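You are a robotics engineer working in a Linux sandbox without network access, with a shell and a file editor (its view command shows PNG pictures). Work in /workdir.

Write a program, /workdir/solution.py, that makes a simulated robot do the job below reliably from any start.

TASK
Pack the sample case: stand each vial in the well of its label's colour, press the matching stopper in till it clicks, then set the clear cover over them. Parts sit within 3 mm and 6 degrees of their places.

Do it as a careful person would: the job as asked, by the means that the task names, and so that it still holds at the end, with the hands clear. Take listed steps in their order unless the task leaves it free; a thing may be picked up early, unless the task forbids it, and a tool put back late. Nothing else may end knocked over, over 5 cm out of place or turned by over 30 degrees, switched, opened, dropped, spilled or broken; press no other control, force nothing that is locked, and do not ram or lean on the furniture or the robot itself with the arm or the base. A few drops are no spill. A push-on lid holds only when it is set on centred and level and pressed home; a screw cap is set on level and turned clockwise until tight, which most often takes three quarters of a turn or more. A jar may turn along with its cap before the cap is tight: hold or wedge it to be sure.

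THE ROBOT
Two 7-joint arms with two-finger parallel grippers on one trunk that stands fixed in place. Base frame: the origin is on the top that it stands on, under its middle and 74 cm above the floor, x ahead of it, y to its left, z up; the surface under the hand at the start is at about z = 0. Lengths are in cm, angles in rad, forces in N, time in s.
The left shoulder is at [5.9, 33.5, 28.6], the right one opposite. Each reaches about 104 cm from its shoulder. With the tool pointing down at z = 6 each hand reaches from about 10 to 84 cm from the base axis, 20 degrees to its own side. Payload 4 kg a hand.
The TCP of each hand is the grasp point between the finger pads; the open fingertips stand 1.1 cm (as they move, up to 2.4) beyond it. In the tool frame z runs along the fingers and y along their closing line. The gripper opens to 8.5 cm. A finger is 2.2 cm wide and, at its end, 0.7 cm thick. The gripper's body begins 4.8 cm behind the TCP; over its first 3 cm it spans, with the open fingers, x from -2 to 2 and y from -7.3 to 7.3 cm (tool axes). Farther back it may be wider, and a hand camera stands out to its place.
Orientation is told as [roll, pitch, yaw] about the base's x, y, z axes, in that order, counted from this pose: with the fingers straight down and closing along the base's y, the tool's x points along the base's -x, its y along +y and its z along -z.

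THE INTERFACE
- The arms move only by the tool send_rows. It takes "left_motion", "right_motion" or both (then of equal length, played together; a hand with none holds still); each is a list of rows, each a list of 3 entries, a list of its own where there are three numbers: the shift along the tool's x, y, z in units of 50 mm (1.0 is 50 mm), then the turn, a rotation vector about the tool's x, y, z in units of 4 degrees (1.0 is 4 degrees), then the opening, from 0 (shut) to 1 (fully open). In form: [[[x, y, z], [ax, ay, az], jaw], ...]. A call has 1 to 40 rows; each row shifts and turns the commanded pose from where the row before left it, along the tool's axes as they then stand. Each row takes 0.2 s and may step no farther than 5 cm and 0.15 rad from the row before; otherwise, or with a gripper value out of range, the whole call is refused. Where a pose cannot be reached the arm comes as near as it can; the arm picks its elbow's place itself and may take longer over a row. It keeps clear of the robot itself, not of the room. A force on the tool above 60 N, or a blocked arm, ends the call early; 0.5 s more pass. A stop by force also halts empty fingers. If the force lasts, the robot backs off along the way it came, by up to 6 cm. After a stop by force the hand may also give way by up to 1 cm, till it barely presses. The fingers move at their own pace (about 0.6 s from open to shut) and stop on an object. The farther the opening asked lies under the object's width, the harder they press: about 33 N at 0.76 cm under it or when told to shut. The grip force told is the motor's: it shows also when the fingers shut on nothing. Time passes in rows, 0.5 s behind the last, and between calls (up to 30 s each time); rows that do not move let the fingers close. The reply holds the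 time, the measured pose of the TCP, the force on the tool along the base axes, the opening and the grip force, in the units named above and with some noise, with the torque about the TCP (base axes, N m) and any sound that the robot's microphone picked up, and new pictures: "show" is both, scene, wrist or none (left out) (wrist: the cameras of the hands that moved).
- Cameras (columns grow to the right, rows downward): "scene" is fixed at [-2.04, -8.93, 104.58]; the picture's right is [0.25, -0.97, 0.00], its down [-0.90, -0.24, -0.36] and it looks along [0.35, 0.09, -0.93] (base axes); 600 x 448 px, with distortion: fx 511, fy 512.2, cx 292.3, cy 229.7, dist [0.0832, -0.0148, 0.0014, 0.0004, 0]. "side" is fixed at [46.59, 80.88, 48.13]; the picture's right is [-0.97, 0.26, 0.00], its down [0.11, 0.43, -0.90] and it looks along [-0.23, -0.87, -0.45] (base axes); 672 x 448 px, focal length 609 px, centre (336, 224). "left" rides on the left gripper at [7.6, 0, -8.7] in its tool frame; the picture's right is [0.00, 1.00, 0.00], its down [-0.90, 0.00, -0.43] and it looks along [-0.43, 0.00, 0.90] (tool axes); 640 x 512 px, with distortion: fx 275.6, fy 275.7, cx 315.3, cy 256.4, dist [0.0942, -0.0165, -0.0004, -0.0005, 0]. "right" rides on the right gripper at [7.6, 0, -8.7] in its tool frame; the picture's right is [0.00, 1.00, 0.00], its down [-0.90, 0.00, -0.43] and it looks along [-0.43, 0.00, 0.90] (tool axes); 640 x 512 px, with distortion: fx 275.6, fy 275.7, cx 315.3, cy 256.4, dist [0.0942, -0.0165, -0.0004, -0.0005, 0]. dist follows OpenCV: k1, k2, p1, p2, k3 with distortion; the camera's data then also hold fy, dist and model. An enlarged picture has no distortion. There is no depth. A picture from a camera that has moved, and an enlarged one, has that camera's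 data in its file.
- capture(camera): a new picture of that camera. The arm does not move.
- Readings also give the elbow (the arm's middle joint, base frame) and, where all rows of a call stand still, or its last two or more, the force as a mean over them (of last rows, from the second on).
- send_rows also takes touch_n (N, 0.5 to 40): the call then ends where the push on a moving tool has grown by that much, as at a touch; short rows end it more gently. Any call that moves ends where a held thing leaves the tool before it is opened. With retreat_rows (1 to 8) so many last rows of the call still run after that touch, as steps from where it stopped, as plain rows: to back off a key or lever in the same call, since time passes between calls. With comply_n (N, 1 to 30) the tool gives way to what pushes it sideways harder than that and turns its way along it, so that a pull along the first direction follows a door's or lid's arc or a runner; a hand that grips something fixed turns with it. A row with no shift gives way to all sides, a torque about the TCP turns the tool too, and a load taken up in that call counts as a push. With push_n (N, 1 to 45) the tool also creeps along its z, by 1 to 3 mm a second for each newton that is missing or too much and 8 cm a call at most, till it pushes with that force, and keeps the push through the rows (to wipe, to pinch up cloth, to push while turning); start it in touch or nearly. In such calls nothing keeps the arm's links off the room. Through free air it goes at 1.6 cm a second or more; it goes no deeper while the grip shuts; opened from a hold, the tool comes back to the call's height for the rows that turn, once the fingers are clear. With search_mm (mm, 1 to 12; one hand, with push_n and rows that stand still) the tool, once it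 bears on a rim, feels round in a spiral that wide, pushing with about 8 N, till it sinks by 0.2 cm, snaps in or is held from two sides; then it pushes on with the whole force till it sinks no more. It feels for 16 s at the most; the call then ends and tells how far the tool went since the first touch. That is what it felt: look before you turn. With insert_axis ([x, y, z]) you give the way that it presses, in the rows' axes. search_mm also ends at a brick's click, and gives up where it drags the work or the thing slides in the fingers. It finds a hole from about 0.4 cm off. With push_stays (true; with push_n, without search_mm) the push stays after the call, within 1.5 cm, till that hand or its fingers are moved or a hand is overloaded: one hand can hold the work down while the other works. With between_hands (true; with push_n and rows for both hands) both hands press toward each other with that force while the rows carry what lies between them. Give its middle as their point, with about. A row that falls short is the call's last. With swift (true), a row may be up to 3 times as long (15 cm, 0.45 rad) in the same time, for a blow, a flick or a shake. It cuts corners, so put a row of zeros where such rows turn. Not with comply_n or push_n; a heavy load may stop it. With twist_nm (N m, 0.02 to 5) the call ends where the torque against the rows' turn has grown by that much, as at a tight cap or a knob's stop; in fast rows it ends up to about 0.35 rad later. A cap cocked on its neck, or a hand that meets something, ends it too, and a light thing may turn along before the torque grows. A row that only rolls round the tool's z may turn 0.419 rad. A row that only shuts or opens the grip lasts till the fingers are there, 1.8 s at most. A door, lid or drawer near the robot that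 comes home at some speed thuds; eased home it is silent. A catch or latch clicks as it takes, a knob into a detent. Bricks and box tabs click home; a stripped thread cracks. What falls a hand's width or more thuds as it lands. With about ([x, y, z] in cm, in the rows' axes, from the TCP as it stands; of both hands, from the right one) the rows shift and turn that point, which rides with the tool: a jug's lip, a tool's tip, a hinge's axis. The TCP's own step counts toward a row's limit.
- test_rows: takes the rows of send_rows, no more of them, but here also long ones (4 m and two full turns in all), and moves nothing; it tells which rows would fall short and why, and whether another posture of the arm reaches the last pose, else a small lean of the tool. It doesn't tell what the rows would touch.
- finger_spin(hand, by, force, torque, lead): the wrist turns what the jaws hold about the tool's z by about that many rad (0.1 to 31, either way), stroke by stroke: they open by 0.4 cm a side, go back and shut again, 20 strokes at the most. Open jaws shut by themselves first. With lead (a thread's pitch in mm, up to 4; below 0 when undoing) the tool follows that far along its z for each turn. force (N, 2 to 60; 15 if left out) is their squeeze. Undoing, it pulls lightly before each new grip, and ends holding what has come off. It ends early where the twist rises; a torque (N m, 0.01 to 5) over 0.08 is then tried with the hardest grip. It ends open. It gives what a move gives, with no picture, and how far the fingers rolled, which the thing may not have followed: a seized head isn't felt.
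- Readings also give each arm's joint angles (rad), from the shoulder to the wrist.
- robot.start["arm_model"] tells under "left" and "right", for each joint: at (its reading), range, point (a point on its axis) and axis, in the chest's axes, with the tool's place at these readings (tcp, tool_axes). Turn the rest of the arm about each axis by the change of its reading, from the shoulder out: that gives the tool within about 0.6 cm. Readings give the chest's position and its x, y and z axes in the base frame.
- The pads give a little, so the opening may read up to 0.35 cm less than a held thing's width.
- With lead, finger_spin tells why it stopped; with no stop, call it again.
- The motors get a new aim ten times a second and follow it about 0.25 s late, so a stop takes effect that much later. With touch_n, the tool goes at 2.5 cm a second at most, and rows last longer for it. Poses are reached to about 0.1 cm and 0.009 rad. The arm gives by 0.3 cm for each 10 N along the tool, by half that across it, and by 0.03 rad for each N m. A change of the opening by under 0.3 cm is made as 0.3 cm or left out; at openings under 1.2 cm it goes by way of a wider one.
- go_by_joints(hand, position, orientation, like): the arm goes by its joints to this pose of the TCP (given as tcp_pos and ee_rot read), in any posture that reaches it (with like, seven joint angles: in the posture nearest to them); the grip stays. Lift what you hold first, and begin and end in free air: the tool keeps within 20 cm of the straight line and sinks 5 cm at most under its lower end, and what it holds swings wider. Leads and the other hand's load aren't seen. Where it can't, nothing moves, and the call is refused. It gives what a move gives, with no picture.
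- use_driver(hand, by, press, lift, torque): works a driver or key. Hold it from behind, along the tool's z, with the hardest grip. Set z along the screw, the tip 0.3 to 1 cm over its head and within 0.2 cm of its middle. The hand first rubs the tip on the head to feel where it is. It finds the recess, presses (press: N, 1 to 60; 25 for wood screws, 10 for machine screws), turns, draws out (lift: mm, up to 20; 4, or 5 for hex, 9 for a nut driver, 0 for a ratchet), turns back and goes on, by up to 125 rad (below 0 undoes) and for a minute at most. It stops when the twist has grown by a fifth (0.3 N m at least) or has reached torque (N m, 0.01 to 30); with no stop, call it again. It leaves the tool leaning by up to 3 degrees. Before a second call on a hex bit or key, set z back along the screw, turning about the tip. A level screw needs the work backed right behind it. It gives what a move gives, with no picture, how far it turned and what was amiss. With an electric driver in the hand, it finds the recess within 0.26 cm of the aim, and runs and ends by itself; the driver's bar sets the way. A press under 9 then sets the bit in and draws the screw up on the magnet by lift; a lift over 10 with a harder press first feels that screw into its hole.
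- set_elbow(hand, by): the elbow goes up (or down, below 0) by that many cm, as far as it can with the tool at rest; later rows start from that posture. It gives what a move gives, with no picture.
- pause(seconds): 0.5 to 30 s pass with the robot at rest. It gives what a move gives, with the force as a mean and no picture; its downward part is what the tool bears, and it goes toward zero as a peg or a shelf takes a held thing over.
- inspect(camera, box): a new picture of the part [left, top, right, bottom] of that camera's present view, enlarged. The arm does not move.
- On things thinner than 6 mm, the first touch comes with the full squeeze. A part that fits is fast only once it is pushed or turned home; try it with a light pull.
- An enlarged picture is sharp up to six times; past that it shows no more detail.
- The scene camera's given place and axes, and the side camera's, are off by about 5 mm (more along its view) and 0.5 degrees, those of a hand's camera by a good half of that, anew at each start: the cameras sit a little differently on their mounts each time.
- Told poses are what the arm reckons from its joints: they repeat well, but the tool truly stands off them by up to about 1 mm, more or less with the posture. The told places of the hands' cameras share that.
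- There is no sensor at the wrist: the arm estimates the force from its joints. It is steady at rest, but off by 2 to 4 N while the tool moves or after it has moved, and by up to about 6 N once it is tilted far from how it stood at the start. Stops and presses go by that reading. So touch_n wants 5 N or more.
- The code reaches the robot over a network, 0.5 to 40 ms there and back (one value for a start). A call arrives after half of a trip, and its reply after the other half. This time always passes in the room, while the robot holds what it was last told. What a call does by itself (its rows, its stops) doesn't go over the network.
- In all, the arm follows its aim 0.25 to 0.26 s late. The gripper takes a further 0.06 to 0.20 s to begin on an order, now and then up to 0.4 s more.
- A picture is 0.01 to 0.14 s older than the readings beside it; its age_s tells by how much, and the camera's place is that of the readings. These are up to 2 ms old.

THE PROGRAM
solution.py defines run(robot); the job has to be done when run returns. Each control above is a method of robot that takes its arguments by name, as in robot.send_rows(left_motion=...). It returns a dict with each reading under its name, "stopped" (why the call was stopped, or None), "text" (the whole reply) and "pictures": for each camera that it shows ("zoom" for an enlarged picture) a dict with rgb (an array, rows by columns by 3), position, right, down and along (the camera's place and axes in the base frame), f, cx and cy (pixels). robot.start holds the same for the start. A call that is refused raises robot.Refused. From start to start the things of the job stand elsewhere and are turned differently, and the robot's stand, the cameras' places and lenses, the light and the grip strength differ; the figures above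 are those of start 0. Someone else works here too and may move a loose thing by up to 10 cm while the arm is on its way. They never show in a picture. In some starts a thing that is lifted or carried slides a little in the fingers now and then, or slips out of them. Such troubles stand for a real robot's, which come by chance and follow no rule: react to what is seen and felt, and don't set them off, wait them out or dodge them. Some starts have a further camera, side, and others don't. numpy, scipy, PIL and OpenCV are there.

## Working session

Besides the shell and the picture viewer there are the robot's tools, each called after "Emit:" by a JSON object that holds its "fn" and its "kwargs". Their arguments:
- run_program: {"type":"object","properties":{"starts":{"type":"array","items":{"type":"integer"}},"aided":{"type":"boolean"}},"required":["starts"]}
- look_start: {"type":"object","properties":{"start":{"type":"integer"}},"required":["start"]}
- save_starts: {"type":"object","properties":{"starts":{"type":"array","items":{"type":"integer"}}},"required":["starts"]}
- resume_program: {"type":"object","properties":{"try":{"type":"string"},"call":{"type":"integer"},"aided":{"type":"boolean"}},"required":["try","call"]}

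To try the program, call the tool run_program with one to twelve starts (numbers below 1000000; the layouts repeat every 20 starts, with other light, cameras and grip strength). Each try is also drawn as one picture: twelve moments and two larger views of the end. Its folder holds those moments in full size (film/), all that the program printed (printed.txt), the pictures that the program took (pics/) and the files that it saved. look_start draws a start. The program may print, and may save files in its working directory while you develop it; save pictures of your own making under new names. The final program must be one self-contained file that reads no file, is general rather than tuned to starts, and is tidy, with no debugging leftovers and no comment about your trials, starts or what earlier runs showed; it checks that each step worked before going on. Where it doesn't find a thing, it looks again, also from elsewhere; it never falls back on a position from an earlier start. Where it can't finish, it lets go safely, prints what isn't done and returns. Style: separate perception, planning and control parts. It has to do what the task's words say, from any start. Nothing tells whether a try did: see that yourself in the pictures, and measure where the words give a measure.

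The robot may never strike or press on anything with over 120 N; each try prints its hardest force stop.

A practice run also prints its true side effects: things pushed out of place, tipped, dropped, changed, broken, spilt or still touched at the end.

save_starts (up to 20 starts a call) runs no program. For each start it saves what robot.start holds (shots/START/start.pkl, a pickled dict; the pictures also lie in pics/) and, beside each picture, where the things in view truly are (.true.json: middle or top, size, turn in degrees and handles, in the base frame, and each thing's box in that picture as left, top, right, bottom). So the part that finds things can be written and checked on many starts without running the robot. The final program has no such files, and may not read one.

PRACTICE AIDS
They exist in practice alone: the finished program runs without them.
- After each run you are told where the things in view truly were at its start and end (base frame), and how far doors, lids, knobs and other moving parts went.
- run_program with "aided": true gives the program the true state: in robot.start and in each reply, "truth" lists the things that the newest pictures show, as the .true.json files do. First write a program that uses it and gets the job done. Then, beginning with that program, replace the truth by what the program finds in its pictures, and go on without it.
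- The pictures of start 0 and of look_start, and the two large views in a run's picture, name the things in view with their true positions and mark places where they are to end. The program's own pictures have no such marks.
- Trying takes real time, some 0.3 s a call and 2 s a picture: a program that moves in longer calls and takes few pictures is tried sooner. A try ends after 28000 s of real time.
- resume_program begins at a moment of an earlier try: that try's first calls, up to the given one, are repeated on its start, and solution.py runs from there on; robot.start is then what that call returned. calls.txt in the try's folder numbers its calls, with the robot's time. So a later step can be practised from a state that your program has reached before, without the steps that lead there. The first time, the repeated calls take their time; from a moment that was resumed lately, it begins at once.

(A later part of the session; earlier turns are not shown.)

View /workdir/view/a.png

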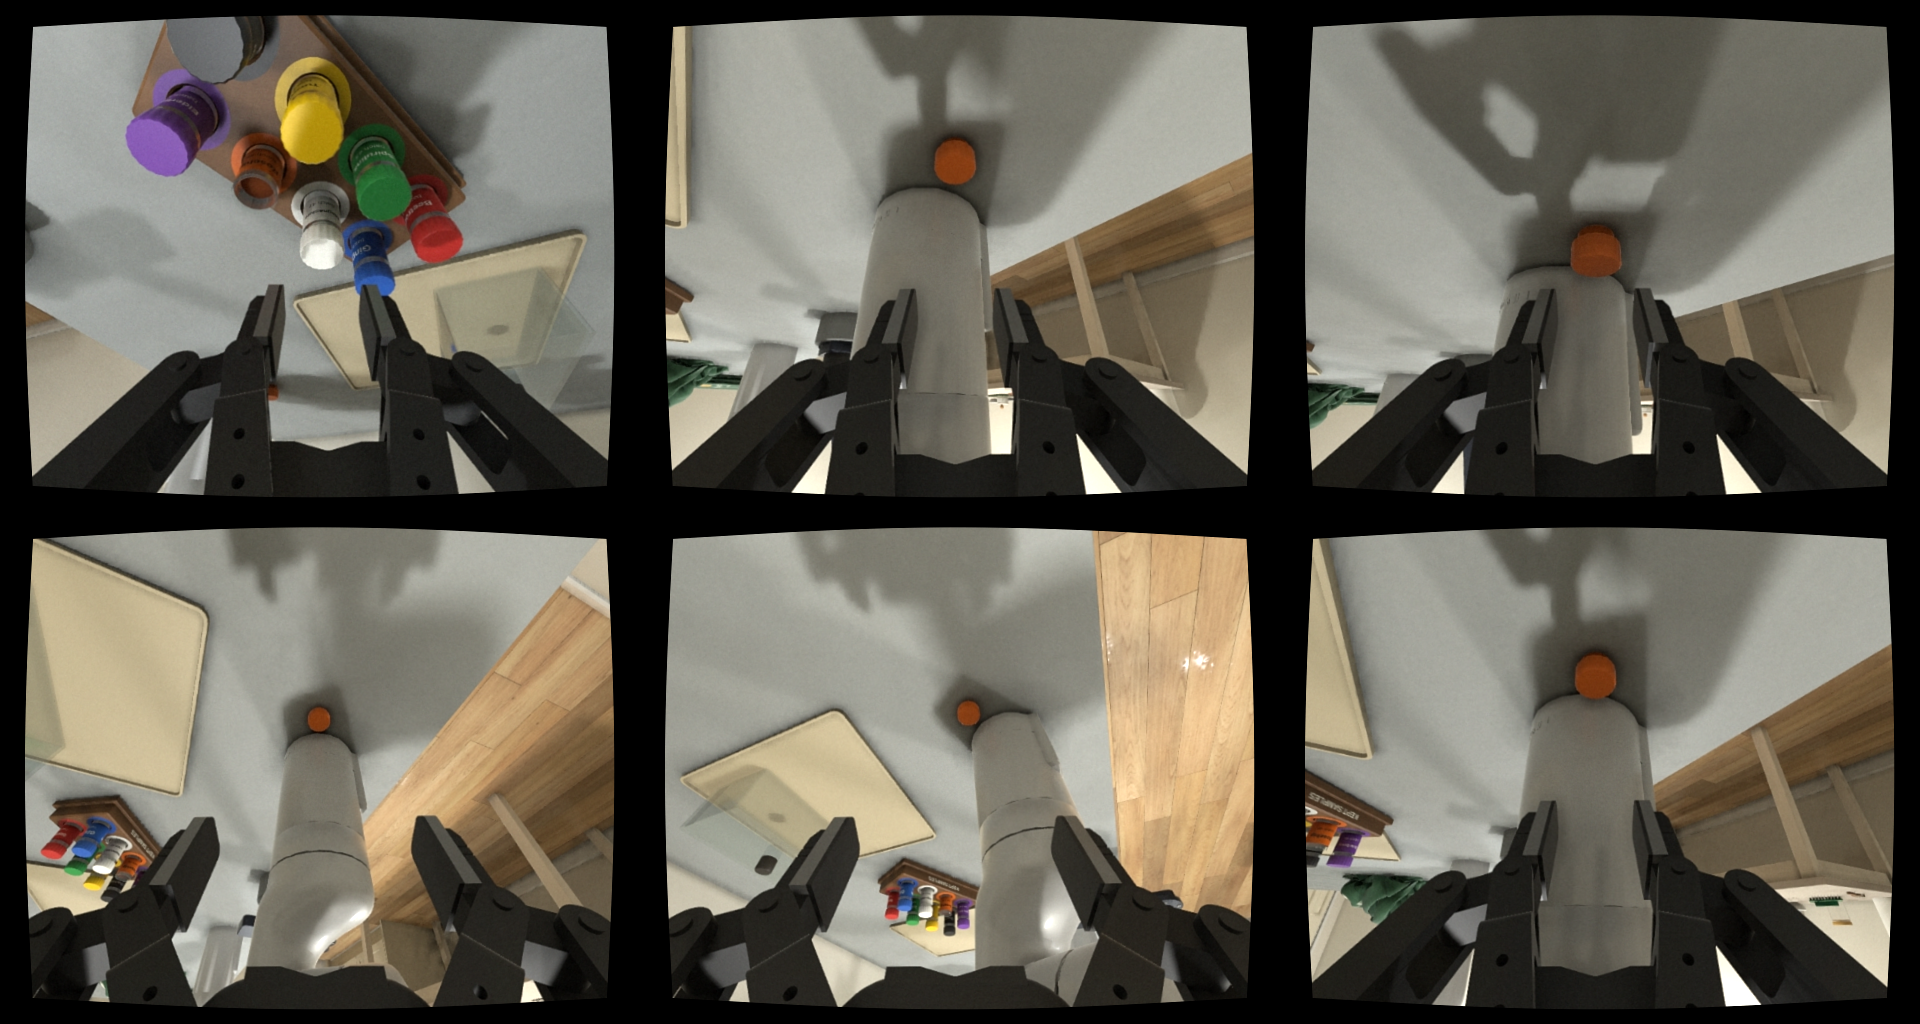

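```bash
cd /workdir; wc -l dev/parts/*; cat dev/parts/00_head.py dev/parts/10_view.py
```

```text
  166 dev/parts/00_head.py
  262 dev/parts/10_view.py
  271 dev/parts/20_parts.py
  279 dev/parts/30_plan.py
  207 dev/parts/40_control.py
  385 dev/parts/50_task.py
 1570 total
"""Pack the sample case: vials into their wells, stoppers pressed in, the cover on top.

Lengths are in cm, angles in rad, forces in N, all in the robot's base frame unless told otherwise.
The file has five parts: geometry, perception, planning, control and the task itself.
"""
from contextlib import suppress
from dataclasses import dataclass
from functools import lru_cache, partial
from itertools import islice, product

import cv2
import numpy as np
from scipy import ndimage
from scipy.optimize import least_squares, linear_sum_assignment
from scipy.spatial.transform import Rotation

# ======================================================================================
# Geometry: frames, solids, and the measures of the parts and of the robot
# ======================================================================================

UP = np.array([0.0, 0.0, 1.0])
TOOL_DOWN = np.diag([-1.0, 1.0, -1.0])

TRAY_FLOOR = 0.4
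CASE_SIZE = (20.0, 10.4, 3.2)
CASE_LEDGE = 1.2                       # height of the wells' floors and of the cover's seat
WELLS = np.array([[x, y] for x in (6.9, 2.3, -2.3, -6.9) for y in (2.3, -2.3)])
RING_RADII = (1.35, 2.0)
VIAL_RADIUS, VIAL_HEIGHT = 1.2, 5.5
LABEL = (2.43, 5.0)                    # lower and upper edge, above the vial's foot
PLUG_RADIUS, PLUG_HEIGHT = 1.0, 0.8
HEAD_RADIUS, TOP_RADIUS, STOPPER_HEIGHT = 1.3, 1.185, 2.0
COVER_SIZE = (19.8, 10.2, 7.25)
COVER_WALL = 0.25
KNOB_RADIUS, KNOB_TOP = 1.1, 9.2
HEIGHTS = {"vial": VIAL_HEIGHT, "stopper": STOPPER_HEIGHT, "cover": KNOB_TOP}
GRIP_HEIGHTS = {"vial": 4.0, "stopper": 1.4, "cover": 8.4}      # where the pads take a part, above its foot
GRIP_WIDTHS = {"vial": 2 * VIAL_RADIUS, "stopper": 2 * HEAD_RADIUS, "cover": 2 * KNOB_RADIUS}

FULL_OPENING = 8.5
WORK_OPENING = 3.6                     # to reach round a part and to let go of it
FINGERTIP = 2.4                        # beyond the TCP, at the small openings used here
UPPER_ARM, FOREARM = 42.1, 31.4
WRIST = 31.0                           # behind the TCP
CAMERA_SEAT = np.array([7.6, 0.0, -8.7])


def wrap(angle, period=2 * np.pi):
    return (angle + period / 2) % period - period / 2


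def unit(vectors):
    return vectors / np.maximum(np.linalg.norm(vectors, axis=-1, keepdims=True), 1e-9)


def heading(yaw):
    return np.array([np.cos(yaw), np.sin(yaw), 0.0])


def turned(yaw, tilt=0.0):
    """Axes that are tilted about y, then turned about the vertical."""
    return Rotation.from_euler("xyz", [0.0, tilt, yaw]).as_matrix()


class Frame:
    """An origin p and axes R (as columns)."""

    def __init__(self, p, R=None):
        self.p = np.array(p, float)
        self.R = np.eye(3) if R is None else R

    def __matmul__(self, other):
        return Frame(self.place(other.p), self.R @ other.R)

    def inverse(self):
        return Frame(-self.p @ self.R, self.R.T)

    def place(self, points):
        return np.asarray(points) @ self.R.T + self.p

    def local(self, points):
        return (np.asarray(points) - self.p) @ self.R

    @property
    def axis(self):
        return self.R[:, 2]

    @property
    def yaw(self):
        return np.arctan2(-self.R[0, 1], self.R[1, 1])


class Solid:
    """A box, or with round set the cylinder inside it, between two corners given in a frame."""

    def __init__(self, frame, low, high, round=False):
        self.frame = frame @ Frame((np.array(low) + high) / 2)
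        self.half = np.abs(np.array(high) - low) / 2
        self.round = round

    def distance(self, points):
        local = np.abs(self.frame.local(points))
        if self.round:
            out = np.stack([np.hypot(local[..., 0], local[..., 1]), local[..., 2]], -1) - self.half[1:]
        else:
            out = local - self.half
        return np.linalg.norm(np.maximum(out, 0), axis=-1) + np.minimum(out.max(-1), 0)

    def skin(self, spacing):
        """Points on the surface, no farther apart than spacing."""
        steps = [np.linspace(-1, 1, int(np.ceil(2 * half / spacing)) + 1) for half in self.half]
        points = np.stack(np.meshgrid(*steps), -1).reshape(-1, 3)
        points = points[np.abs(points).max(1) == 1]
        if self.round:
            points[:, :2] = unit(points[:, :2]) * np.abs(points[:, :2]).max(1, keepdims=True)
        return self.frame.place(points * self.half)


def cylinder(frame, radius, low, high):
    return Solid(frame, (-radius, -radius, low), (radius, radius, high), round=True)


def block(frame, size):
    return Solid(frame, (-size[0] / 2, -size[1] / 2, 0), (size[0] / 2, size[1] / 2, size[2]))


def part_solids(kind, frame):
    """The bulk of a part whose frame lies in the middle of its underside."""
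    if kind == "vial":
        return [cylinder(frame, VIAL_RADIUS, 0, VIAL_HEIGHT)]
    if kind == "stopper":
        return [cylinder(frame, HEAD_RADIUS, PLUG_HEIGHT, STOPPER_HEIGHT),
                cylinder(frame, PLUG_RADIUS, 0, PLUG_HEIGHT)]
    if kind == "cover":
        return [block(frame, COVER_SIZE), cylinder(frame, KNOB_RADIUS, COVER_SIZE[2], KNOB_TOP)]
    return [block(frame, CASE_SIZE)]


def finger_solids(tool, opening):
    """Pads, their backs and the links that carry them."""
    solids = []
    for side in (1, -1):
        inner = side * opening / 2
        solids += [Solid(tool, (-1.1, inner, -1.4), (1.1, inner + side * 0.7, FINGERTIP)),
                   Solid(tool, (-0.7, inner + side * 0.7, -1.6), (0.7, inner + side * 1.45, 1.8)),
                   Solid(tool, (-1.5, inner, -3.4), (1.5, inner + side * 3.3, -1.5)),
                   Solid(tool, (-1.9, inner, -5.3), (1.9, side * (5.1 + opening / 4), -3.2)),
                   Solid(tool, (-1.9, 0, -10.0), (1.9, side * 7.0, -4.7))]
    return solids


def housing_solids(tool):
    """The hand behind the fingers: body, plug, camera and wrist."""
    return [cylinder(tool, 3.8, -10.0, -4.7), cylinder(tool, 4.0, -WRIST, -10.0),
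            Solid(tool, (-5.3, -2.5, -12.0), (-3.0, 2.5, -8.0)),
            Solid(tool, (3.0, -1.9, -11.5), (9.9, 1.9, -7.9)),
            Solid(tool, (3.5, -4.6, -17.0), (8.0, 4.6, -13.0))]


def stand_solids(shoulders):
    """The arms' bases and the scene camera's pole."""
    origin = Frame((0, 0, 0))
    bases = [cylinder(Frame((*xy, 0)), 4.8, 0, 34) for xy in shoulders]
    return bases + [cylinder(origin, 5.2, 0, 9), Solid(origin, (-10.5, -3.8, 7), (7.0, 3.8, 11)),
                    cylinder(Frame((0, 0, 10), turned(0.0, -0.27)), 2.4, 0, 60)]


# ======================================================================================
# Perception: parts are found by matching their outlines to a picture's edges
# ======================================================================================

def sample(image, pixels):
    """The image's values at pixels of shape (..., 2); zero outside of it."""
    flat = np.ascontiguousarray(pixels, np.float32).reshape(-1, 2)
    width = 1024
    padded = np.resize(flat, (len(flat) // width + 1, width, 2))
    values = cv2.remap(image, padded, None, cv2.INTER_LINEAR)
    return values.reshape(-1, *image.shape[2:])[:len(flat)].reshape(pixels.shape[:-1] + image.shape[2:])


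class View:
    """One picture without lens distortion, with its camera's frame and its edges."""

    def __init__(self, picture):
        self.K = np.array([[picture["f"], 0, picture["cx"]],
                           [0, picture.get("fy", picture["f"]), picture["cy"]], [0, 0, 1.0]])
        self.camera = Frame(picture["position"], np.array([picture[k] for k in ("right", "down", "along")]).T)
        self.rgb = np.asarray(picture["rgb"], np.float32)
        self.clear = np.ones(self.rgb.shape[:2], np.float32)
        if picture.get("dist") is not None:
            self.rgb, self.clear = (cv2.undistort(image, self.K, np.array(picture["dist"], float))
                                    for image in (self.rgb, self.clear))
        self.clear = cv2.erode((self.clear > 0.99).astype(np.float32), np.ones((5, 5)), borderValue=0)
        self.white = np.full(3, 200.0)
        self._find_edges()

    def _find_edges(self):
        """Gradients of each colour channel, and the edges' direction as a doubled angle."""
        tone = cv2.GaussianBlur(np.sqrt(self.rgb + 4), (0, 0), 0.7)
        self.gx, self.gy = (cv2.Sobel(tone, cv2.CV_32F, dx, 1 - dx, scale=1 / 8) for dx in (1, 0))
        xx, yy, xy = (self.gx ** 2).sum(2), (self.gy ** 2).sum(2), (self.gx * self.gy).sum(2)
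        self.grain = max(float(np.sqrt(np.median(xx + yy))), 0.01)
        field = np.dstack([xx - yy, 2 * xy, xx + yy])
        field = cv2.GaussianBlur(field, (0, 0), 0.6)
        self.directions = field[..., :2] / (field[..., 2:] + (2.5 * self.grain) ** 2)
        light = np.dstack([self.gx.sum(2), self.gy.sum(2)])
        self.faint_edges = light / (np.linalg.norm(light, axis=2, keepdims=True) + 2 * self.grain)

    def project(self, points):
        q = self.camera.local(points) @ self.K.T
        return np.where(q[..., 2:] > 1, q[..., :2] / np.maximum(q[..., 2:], 1), -1e3)

    def project_edges(self, points, tangents):
        """Pixels and unit normals of points on curves."""
        pixels = self.project(points)
        step = tangents @ (self.camera.R @ self.K.T)
        along = unit(step[..., :2] - pixels * step[..., 2:])
        return pixels, np.stack([-along[..., 1], along[..., 0]], -1)

    def on_plane(self, pixels, height):
        rays = np.insert(pixels, 2, 1.0, axis=-1) @ np.linalg.inv(self.K).T @ self.camera.R.T
        return self.camera.p + rays * (height - self.camera.p[2]) / np.minimum(rays[..., 2:], -1e-3)

    def shadow(self, solids, margin=2):
        """Which pixels the solids cover."""
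        covered = np.zeros(self.clear.shape, np.uint8)
        for solid in solids:
            q = self.camera.local(solid.skin(max(solid.half.max() / 4, 0.5))) @ self.K.T
            q = q[q[:, 2] > 0.5]
            if len(q) > 2:
                pixels = np.clip(q[:, :2] / q[:, 2:], -2e4, 2e4)
                cv2.fillConvexPoly(covered, cv2.convexHull(np.round(pixels).astype(np.int32)), 1)
        return cv2.dilate(covered, np.ones((2 * margin + 1, 2 * margin + 1), np.uint8)) > 0

    def without(self, solids, margin=2):
        """The same view with what the solids cover blanked."""
        view = object.__new__(View)
        view.__dict__.update(self.__dict__)
        view.clear = self.clear * ~self.shadow(solids, margin)
        return view

    def sees(self, points):
        return sample(self.clear, self.project(points)) > 0.5

    def match(self, points, tangents, least_share=0.75):
        """How well edges run along each outline, from -1 to 1; it counts less if little of it is in sight."""
        pixels, normals = self.project_edges(points, tangents)
        found = sample(np.dstack([self.directions * self.clear[..., None], self.clear]), pixels)
        nx, ny = normals[..., 0], normals[..., 1]
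        agreement = found[..., 0] * (nx * nx - ny * ny) + found[..., 1] * 2 * nx * ny
        return agreement.mean(-1) / np.maximum(found[..., 2].mean(-1), least_share)

    def nearest_edges(self, pixels, normals, reach):
        """For each pixel, the distance along its normal to the best edge within reach, and a weight."""
        offsets = np.linspace(-reach, reach, 2 * int(max(2 * reach, 4)) + 1)
        line = pixels[:, None] + offsets[:, None] * normals[:, None]
        gx, gy = sample(self.gx, line), sample(self.gy, line)
        nx, ny = normals[:, 0, None, None], normals[:, 1, None, None]
        across = np.linalg.norm(gx * nx + gy * ny, axis=-1)
        along = np.linalg.norm(gy * nx - gx * ny, axis=-1)
        left, middle, right = across[:, :-2], across[:, 1:-1], across[:, 2:]
        peaks = (middle >= left) & (middle > right) & (middle > 1.5 * along[:, 1:-1])
        peaks &= sample(self.clear, line[:, 1:-1]) > 0.99
        best = np.argmax(peaks * np.sqrt(middle) * np.exp(-(offsets[1:-1] / reach) ** 2), axis=1)
        left, middle, right, found = (a[np.arange(len(best)), best] for a in (left, middle, right, peaks))
        between = 0.5 * (left - right) / np.minimum(left - 2 * middle + right, -1e-9)
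        distance = offsets[best + 1] + found * between * (offsets[1] - offsets[0])
        return distance, found * middle ** 2 / (middle ** 2 + (3 * self.grain) ** 2)

    def colour(self, points):
        """The typical colour at the points that are in sight, as a share of white."""
        seen = self.sees(points)
        if seen.mean() < 0.3:
            return None
        return np.median(sample(self.rgb, self.project(points[seen])), axis=0) / self.white


def fit(outlines, start, spread, reaches=(4.0, 2.5, 1.5)):
    """Move parameters till the outlines lie on edges.

    outlines(parameters) lists (view, points, tangents); spread tells how far each parameter
    is expected to lie from its start; reaches are the pixel distances searched, round by round.
    """
    start, spread = np.array(start, float), np.array(spread, float)

    def pixels_at(scaled):
        return np.concatenate([view.project(points) for view, points, _ in outlines(start + scaled * spread)])

    scaled, nudges = np.zeros(len(start)), np.eye(len(start))
    for reach in np.repeat(reaches, 2):
        found = []
        for view, points, tangents in outlines(start + scaled * spread):
            pixels, normals = view.project_edges(points, tangents)
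            found.append((pixels, normals, *view.nearest_edges(pixels, normals, reach)))
        pixels, normals, miss, trust = (np.concatenate(column) for column in zip(*found))
        slope = np.stack([((pixels_at(scaled + 0.01 * n) - pixels) * normals).sum(1) / 0.01 for n in nudges], 1)
        step = np.zeros(len(start))
        for _ in range(4):
            weight = trust / (1 + ((miss - slope @ step) / (reach / 3)) ** 2) ** 2 / (reach / 1.5) ** 2
            step = np.linalg.solve(slope.T @ (slope * weight[:, None]) + nudges, slope.T @ (weight * miss) - scaled)
        scaled += step
    return start + scaled * spread


def circle(centres, radius, u, v, angles):
    """Points and tangents at these angles of circles in the planes of u and v."""
    cos, sin = np.cos(angles)[..., None], np.sin(angles)[..., None]
    u, v = u[..., None, :], v[..., None, :]
    points = centres[..., None, :] + radius * (cos * u + sin * v)
    return points, np.broadcast_to(cos * v - sin * u, points.shape)


def joined(curves):
    return tuple(np.concatenate(column, axis=-2) for column in zip(*curves))


def full_turn(count):
    return (np.arange(count) + 0.5) * 2 * np.pi / count


def level_circles(centres, radii, count):
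    return joined([circle(centres, radius, *np.eye(3)[:2], full_turn(count)) for radius in radii])


def ground_grid(view, centre, height, spacing, reach):
    """A level grid round centre, and which of its points are in sight and within reach of it."""
    steps = np.arange(-reach, reach, spacing)
    x, y = np.meshgrid(centre[0] + steps, centre[1] + steps, indexing="ij")
    grid = np.dstack([x, y, np.full(x.shape, height)])
    return grid, view.sees(grid) & (np.hypot(steps[:, None], steps) < reach)


def match_many(view, outline, places):
    """The match of outline(places), worked out in portions."""
    portions = np.array_split(places, len(places) // 4000 + 1)
    return np.concatenate([view.match(*outline(portion)) for portion in portions if len(portion)] + [[]])


# -------------------------------------------------------------------------------------- the case

def case_frame(x, y, yaw):
    return Frame((x, y, 0), turned(yaw))


def well_centres(case, height=CASE_SIZE[2]):
    return case.place(np.insert(WELLS, 2, height, axis=1))


def flat(outline):
    return tuple(a.reshape(-1, 3) for a in outline)


def case_outline(case):
    return flat(level_circles(well_centres(case), RING_RADII[1:], 32))


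def stopper_tops(contents):
    return np.array([frame.place(STOPPER_HEIGHT * UP) for kind, frame in contents if kind == "stopper"]).reshape(-1, 3)


def refine_case(view, case, contents=()):
    """Fit the case by its rings and its stoppers' tops; gives it and its match.

    contents lists the kind of each packed part and its frame in the case.
    """
    rings = view.without([solid for kind, frame in contents for solid in part_solids(kind, case @ frame)], 1)
    tops = stopper_tops(contents)

    def outlines(q):
        marks = [(rings, *case_outline(case_frame(*q)))]
        if len(tops):
            marks.append((view, *flat(level_circles(case_frame(*q).place(tops), (TOP_RADIUS,), 32))))
        return marks

    found = fit(outlines, (*case.p[:2], case.yaw), (1.0, 1.0, 0.1))
    agreement, in_sight = np.sum([(seen.match(points, tangents, least_share=1.0) * len(points), seen.sees(points).sum())
                                  for seen, points, tangents in outlines(found)], axis=0)
    return case_frame(*found), agreement / max(in_sight, 50)


def search_case(view, reach, yaw_near=0.0, contents=()):
    """The best place for the case within reach of the camera, and its match."""
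    spacing = 0.25
    marks = [(CASE_SIZE[2], RING_RADII, WELLS)]
    marks += [(tops[0, 2], (TOP_RADIUS,), tops[:, :2]) for tops in [stopper_tops(contents)] if len(tops)]
    maps = []
    for height, radii, places in marks:
        grid, seen = ground_grid(view, view.camera.p, height, spacing, reach)
        scores = np.zeros(seen.shape, np.float32)
        scores[seen] = match_many(view, lambda centres: level_circles(centres, radii, 12), grid[seen])
        maps.append((cv2.GaussianBlur(np.maximum(scores, 0) ** 2 - 0.04 * seen, (0, 0), 0.7), places))
    best = (-1.0, None)
    for yaw in yaw_near + np.arange(-np.pi / 2, np.pi / 2, 0.03):
        total = sum(np.roll(scores, -shift, axis=(0, 1)) for scores, places in maps
                    for shift in np.round(places @ turned(yaw)[:2, :2].T / spacing).astype(int))
        if total.max() > best[0]:
            best = (total.max(), case_frame(*grid.reshape(-1, 3)[total.argmax(), :2], yaw))
    return refine_case(view, best[1], contents)


def ring_colours(view, case):
    return [view.colour(level_circles(centre, (1.55, 1.8), 16)[0]) for centre in well_centres(case)]


def mount_error(numbers):
    """A camera's true frame in its told frame, from a shift and a rotation vector."""
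    return Frame(numbers[:3], Rotation.from_rotvec(numbers[3:]).as_matrix())


def calibrate(views, cases):
    """Find a hand camera's mount error and the case together, from where each view puts the case."""
    def as_told(view, q):
        return view.camera @ (view.camera @ mount_error(q[3:])).inverse()

    def misses(q):
        return np.concatenate([q[3:] / spread[3:]] + [
            np.ravel(view.project(as_told(view, q).place(well_centres(case_frame(*q[:3]))))
                     - view.project(well_centres(case))) for view, case in zip(views, cases)])

    def outlines(q):
        points, tangents = case_outline(case_frame(*q[:3]))
        return [(view, as_told(view, q).place(points), tangents) for view in views]

    spread = np.array((1.0, 1.0, 0.1) + (0.3,) * 3 + (0.005,) * 3)
    rough = least_squares(misses, (*cases[0].p[:2], cases[0].yaw) + (0,) * 6).x
    found = fit(outlines, rough, spread, (4.0, 3.0, 2.0, 1.5))
    return mount_error(found[3:]), case_frame(*found[:3])
```

```bash
cd /workdir; cat dev/parts/20_parts.py
```

```text
# -------------------------------------------------------------------------------------- round parts

# The drum that shows best on each round part: radius, lower and upper end, radius of the upper end.
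DRUMS = {"vial": (1.205, *LABEL, 1.205), "stopper": (1.262, 0.79, STOPPER_HEIGHT, TOP_RADIUS),
         "cover": (KNOB_RADIUS, 7.27, 9.18, 0.95)}


def facing(eye, feet, axis, radius):
    """Axes across a drum, the first toward the eye, and half the angle of the side that the eye sees."""
    across = eye - feet
    across = across - (across @ axis)[..., None] * axis
    distance = np.maximum(np.linalg.norm(across, axis=-1, keepdims=True), radius * 1.05)
    return unit(across), np.cross(axis, unit(across)), np.arccos(radius / distance)


def drum_outline(kind, eye, feet, axis=UP, detail=1):
    """The upper end of a part's drum, the near half of its lower end, and its two flanks."""
    radius, low, high, top_radius = DRUMS[kind]
    u, v, half = facing(eye, feet, axis, radius)
    top = full_turn(14 * detail) if kind != "cover" else np.linspace(1.5, 4.8, 10 * detail)
    curves = [circle(feet + high * axis, top_radius, u, v, top),
              circle(feet + low * axis, radius, u, v, half * np.linspace(-0.9, 0.9, 8 * detail))]
    for height in np.linspace(low, high, (4 if kind == "vial" else 2) * detail + 2)[1:-1]:
        points = circle(feet + height * axis, radius, u, v, half * np.array([-1, 1]))[0]
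        curves.append((points, np.broadcast_to(axis, points.shape)))
    return joined(curves)


def paint_points(kind, eye, frame):
    """Points that show a part's own colour."""
    radius, low, high, _ = DRUMS[kind]
    u, v, half = facing(eye, frame.p, frame.axis, radius)
    if kind == "vial":
        middles = frame.p + np.linspace(low + 0.4, high - 0.4, 6)[:, None] * frame.axis
        return circle(middles, radius, u, v, half * np.linspace(-0.65, 0.65, 9))[0].reshape(-1, 3)
    return joined([circle(frame.p + high * frame.axis, r, u, v, full_turn(12)) for r in (0.35, 0.75)])[0]


def part_match(view, kind, frame):
    return float(view.match(*drum_outline(kind, view.camera.p, frame.p, frame.axis, detail=2)))


def refine_standing(views, kind, foot):
    """Fit a standing part's foot; only several views can tell its height."""
    def outlines(foot):
        return [(view, *drum_outline(kind, view.camera.p, foot, detail=3)) for view in views]

    return fit(outlines, foot, (0.5, 0.5, 0.1 if len(views) == 1 else 0.5), (2.5, 1.5))


def search_standing(view, kind, centre, reach, least=0.45):
    """The feet of what looks like a standing part round centre, with their matches, the best first."""
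    grid, seen = ground_grid(view, centre, centre[2] + DRUMS[kind][2], 0.2, reach)
    feet = grid - DRUMS[kind][2] * UP
    scores = np.zeros(seen.shape)
    scores[seen] = match_many(view, lambda at: drum_outline(kind, view.camera.p, at), feet[seen])
    peaks = (scores == ndimage.maximum_filter(scores, 7)) & (scores > least - 0.1)
    feet = [refine_standing([view], kind, foot) for foot in feet[peaks][np.argsort(-scores[peaks])[:24]]]
    found = [(part_match(view, kind, Frame(foot)), foot) for foot in feet]
    return sorted((entry for entry in found if entry[0] > least), key=lambda entry: -entry[0])


# -------------------------------------------------------------------------------------- colours

COLOURS = ("red", "orange", "yellow", "green", "blue", "purple", "white", "black")
HUES = np.array([2.0, 22.0, 46.0, 131.0, 221.0, 272.0])         # degrees
HUE_SPREADS = np.array([5.0, 5.0, 5.0, 14.0, 9.0, 11.0])
LEAST_SATURATIONS = np.array([0.42, 0.42, 0.42, 0.27, 0.27, 0.27])
WRONG_COLOUR = 9.0                                              # a misfit above this rules a colour out


def colour_misfits(rgb, lightness):
    """How badly each of COLOURS fits; lightness is about 1.3 for white and 0.4 for black."""
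    hue = cv2.cvtColor(np.float32([[rgb]]), cv2.COLOR_RGB2HSV)[0, 0, 0]
    saturation = np.ptp(rgb) / (rgb.max() + 0.15)
    vivid = (wrap(hue - HUES, 360) / HUE_SPREADS) ** 2 + (np.maximum(LEAST_SATURATIONS - saturation, 0) / 0.05) ** 2
    shade = np.maximum(np.log([1.0 / lightness, lightness / 0.68]), 0) / 0.1
    return np.concatenate([vivid, shade ** 2 + (max(saturation - 0.16, 0) / 0.05) ** 2])


def part_misfits(view, kind, frame):
    """The colour misfits of a part in a view, or None where its colour doesn't show."""
    rgb = view.colour(paint_points(kind, view.camera.p, frame))
    ground = view.colour(level_circles(frame.p, (2.4, 3.0), 16)[0])
    steep = unit(view.camera.p - frame.place(DRUMS[kind][2] * UP)) @ frame.axis > np.cos(0.25)
    if rgb is None or (kind == "vial" and steep):
        return None
    contrast = 1.0 if ground is None else rgb.mean() / ground.mean()
    light = 0.58 if kind == "vial" else 1.0                     # an upright label catches less light
    return colour_misfits(rgb, np.sqrt(rgb.mean() * contrast) / light)


def read_rings(views, case):
    """The white ring's colour in these views, and each colour's well (None if a ring is unclear)."""
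    seen = np.array([[np.full(3, np.nan) if rgb is None else rgb for rgb in ring_colours(view, case)]
                     for view in views])
    if np.isnan(seen).all(0).any():
        return None, None
    rings = np.nanmedian(seen, axis=0)
    white = rings[rings.min(1).argmax()]
    misfits = np.array([colour_misfits(rgb, 1.2 * rgb.mean()) for rgb in rings / white])
    colours, wells = linear_sum_assignment(misfits.T)
    if misfits[wells, colours].max() > 2 * WRONG_COLOUR:
        return None, None
    return white * views[0].white, dict(zip(COLOURS, wells))


# -------------------------------------------------------------------------------------- the cover

def cover_lines(shifts):
    """The level edges of the cover in its own frame, each moved outward by shifts.

    Gives points of shape (edges, shifts, along, 3) and each edge's direction. Long edges come in halves.
    """
    lines, directions = [], []
    for (inset, height), side in product(((0.0, COVER_SIZE[2]), (COVER_WALL / 2, 0.0)), (1, -1)):
        for along, middle in ((0, -4.7), (0, 4.7), (1, 0.0)):
            points = np.full((len(shifts), 48, 3), height)
            points[..., along] = middle + np.linspace(-4.6, 4.6, 48)
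            points[..., 1 - along] = side * (COVER_SIZE[1 - along] / 2 - inset + shifts[:, None])
            lines.append(points)
            directions.append(np.eye(3)[along])
    return np.array(lines), np.array(directions)[:, None, None]


def cover_sharpness(views, cover, slack):
    """How much of the pictures' faint edges runs along the cover's edges, within slack of them."""
    points, directions = cover_lines(np.arange(-slack, slack + 0.01, 0.05))
    total = 0.0
    for view in views:
        pixels, normals = view.project_edges(cover.place(points), directions @ cover.R.T)
        steps = (sample(view.faint_edges, pixels) * normals).sum(-1) * sample(view.clear, pixels)
        total += (steps.mean(-1) ** 2).mean()
    return total / len(views)


def best_of(measure, values):
    """The value at which the measure peaks, found between the values that were tried."""
    scores = np.array([measure(value) for value in values])
    middle = int(np.clip(scores.argmax(), 2, len(values) - 3))
    curve, slope, _ = np.polyfit(values[middle - 2:middle + 3] - values[middle], scores[middle - 2:middle + 3], 2)
    step = values[1] - values[0]
    return values[middle] + np.clip(-slope / (2 * curve), -2 * step, 2 * step) if curve < 0 else values[scores.argmax()]


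def turn_cover(views, foot):
    """The frame of the cover that stands with its middle at foot."""
    yaw = best_of(lambda yaw: cover_sharpness(views, Frame(foot, turned(yaw)), 0.2), np.arange(0, np.pi, 0.02))
    yaw = best_of(lambda yaw: cover_sharpness(views, Frame(foot, turned(yaw)), 0.4),
                  yaw + np.linspace(-0.04, 0.04, 17))
    return Frame(foot, turned(yaw))


# -------------------------------------------------------------------------------------- parts in the hand

def grip_frame(grip):
    """A held part in the tool's frame, from its foot (3), the tool's tilt to it, and its spin."""
    return Frame(grip[:3], TOOL_DOWN @ turned(0.0, -grip[3]) @ turned(grip[4]))


def grip_between(tool, frame):
    """The grip that the pads give on a part: it is centred between them and lies in their plane."""
    foot, axis = tool.local(frame.p), frame.axis @ tool.R
    return np.array([foot[0], 0.0, foot[2], np.arctan2(axis[0], -axis[2]), wrap(frame.yaw - tool.yaw)])


def slid(kind, grip, change):
    """The grip after the part has shifted (3) and has tilted (1) about the point where it is held."""
    pivot = GRIP_HEIGHTS[kind] * UP
    moved = grip + np.append(change, 0.0)
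    moved[:3] += grip_frame(grip).R @ pivot - grip_frame(moved).R @ pivot
    return moved


def search_grip(view, tool, kind, grip):
    """Look for the held part all over the pads, in case it has slid."""
    shifts = np.array([(x, 0.0, z) for x in np.arange(-1.0, 1.01, 0.1) for z in np.arange(-1.0, 2.01, 0.1)])
    best = (-np.inf, None)
    for tilt in np.arange(-0.5, 0.51, 0.05):
        frame = tool @ grip_frame(slid(kind, grip, (0, 0, 0, tilt)))
        if unit(view.camera.p - frame.place(HEIGHTS[kind] * UP)) @ frame.axis > np.cos(0.4) and abs(tilt) > 0.01:
            continue
        scores = view.match(*drum_outline(kind, view.camera.p, frame.p + shifts @ tool.R.T, frame.axis, detail=2))
        scores = scores - 0.15 * np.linalg.norm(shifts, axis=1) - 0.4 * abs(tilt)
        if scores.max() > best[0]:
            best = (scores.max(), np.append(shifts[scores.argmax()], tilt))
    return slid(kind, grip, best[1])


def refine_grip(view, tool, kind, grip):
    """Fit the grip to an enlarged view of the fingers; gives it and its match."""
    def outlines(change):
        frame = tool @ grip_frame(slid(kind, grip, change))
        return [(view, *drum_outline(kind, view.camera.p, frame.p, frame.axis, detail=6))]

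    grip = slid(kind, grip, fit(outlines, np.zeros(4), (0.25, 0.15, 0.25, 0.06), (14.0, 9.0, 6.0, 3.5)))
    return grip, part_match(view, kind, tool @ grip_frame(grip))


def refine_cover_grip(view, tool, grip):
    """The knob tells neither the cover's spin nor its exact tilt: take both from the cover's edges."""
    def changed(spin, tilt):
        return slid("cover", grip + (0, 0, 0, 0, spin), (0, 0, 0, tilt))

    def sharpness(spin, tilt, slack):
        return cover_sharpness([view], tool @ grip_frame(changed(spin, tilt)), slack)

    spin = best_of(lambda spin: sharpness(spin, 0.0, 0.4), np.linspace(-0.06, 0.06, 25))
    return changed(spin, 0.0)


# -------------------------------------------------------------------------------------- the survey

@dataclass
class Sighting:
    """Something that looks like a standing part in one view."""
    view: View
    kind: str
    foot: np.ndarray
    match: float

    @property
    def slant(self):
        """How far the foot would be misjudged for each cm that the part's height is."""
        ray = self.view.camera.p - self.foot - DRUMS[self.kind][2] * UP
        return ray[:2] / ray[2]

    def lies_on(self, kind, frame):
        """Whether it is only a look at that part."""
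        ray = unit(self.foot + DRUMS[self.kind][2] * UP - self.view.camera.p)
        drum = frame.place(np.linspace(*DRUMS[kind][1:3], 5)[:, None] * UP)
        return np.linalg.norm(np.cross(drum - self.view.camera.p, ray), axis=1).min() < 1.0


class Survey:
    """Collects sightings. A part counts as found once two views from apart put it at the same place."""

    def __init__(self, kinds):
        self.kinds = kinds
        self.sightings = []

    def add(self, view):
        below = np.append(view.camera.p[:2], 0.6 * TRAY_FLOOR)
        self.sightings += [Sighting(view, kind, foot, match) for kind in self.kinds
                           for match, foot in search_standing(view, kind, below, 33)]

    def _agreeing(self, sightings):
        """The best group of sightings that agree on a place, or None."""
        groups = []
        for first in sightings:
            group = {id(s.view): s for s in sightings[::-1]
                     if s.kind == first.kind and np.linalg.norm(s.foot[:2] - first.foot[:2]) < 0.6}.values()
            seconds = [s.match for s in group if np.linalg.norm(s.slant - first.slant) > 0.3]
            if seconds and first.match + max(seconds) > 1.15:
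                groups.append((first.match + max(seconds) + 0.1 * min(len(group), 4), list(group)))
        return max(groups, key=lambda entry: entry[0])[1] if groups else None

    def findings(self, known):
        """Yields kind, frame and colour misfits (a list) of what stands about beside the known (kind, frame)."""
        left = [s for s in self.sightings if not any(s.lies_on(*part) for part in known)]
        while group := self._agreeing(left):
            kind, views = group[0].kind, [s.view for s in group]
            frame = Frame(refine_standing(views, kind, np.mean([s.foot for s in group], axis=0)))
            left = [s for s in left if not s.lies_on(kind, frame) and not any(s is other for other in group)]
            misfits = [m for m in (part_misfits(view, kind, frame) for view in views) if m is not None]
            if kind == "cover":
                yield kind, turn_cover(views, frame.p), []
            elif misfits and np.median(misfits, axis=0).min() < WRONG_COLOUR:
                yield kind, frame, [np.median(misfits, axis=0)]
```

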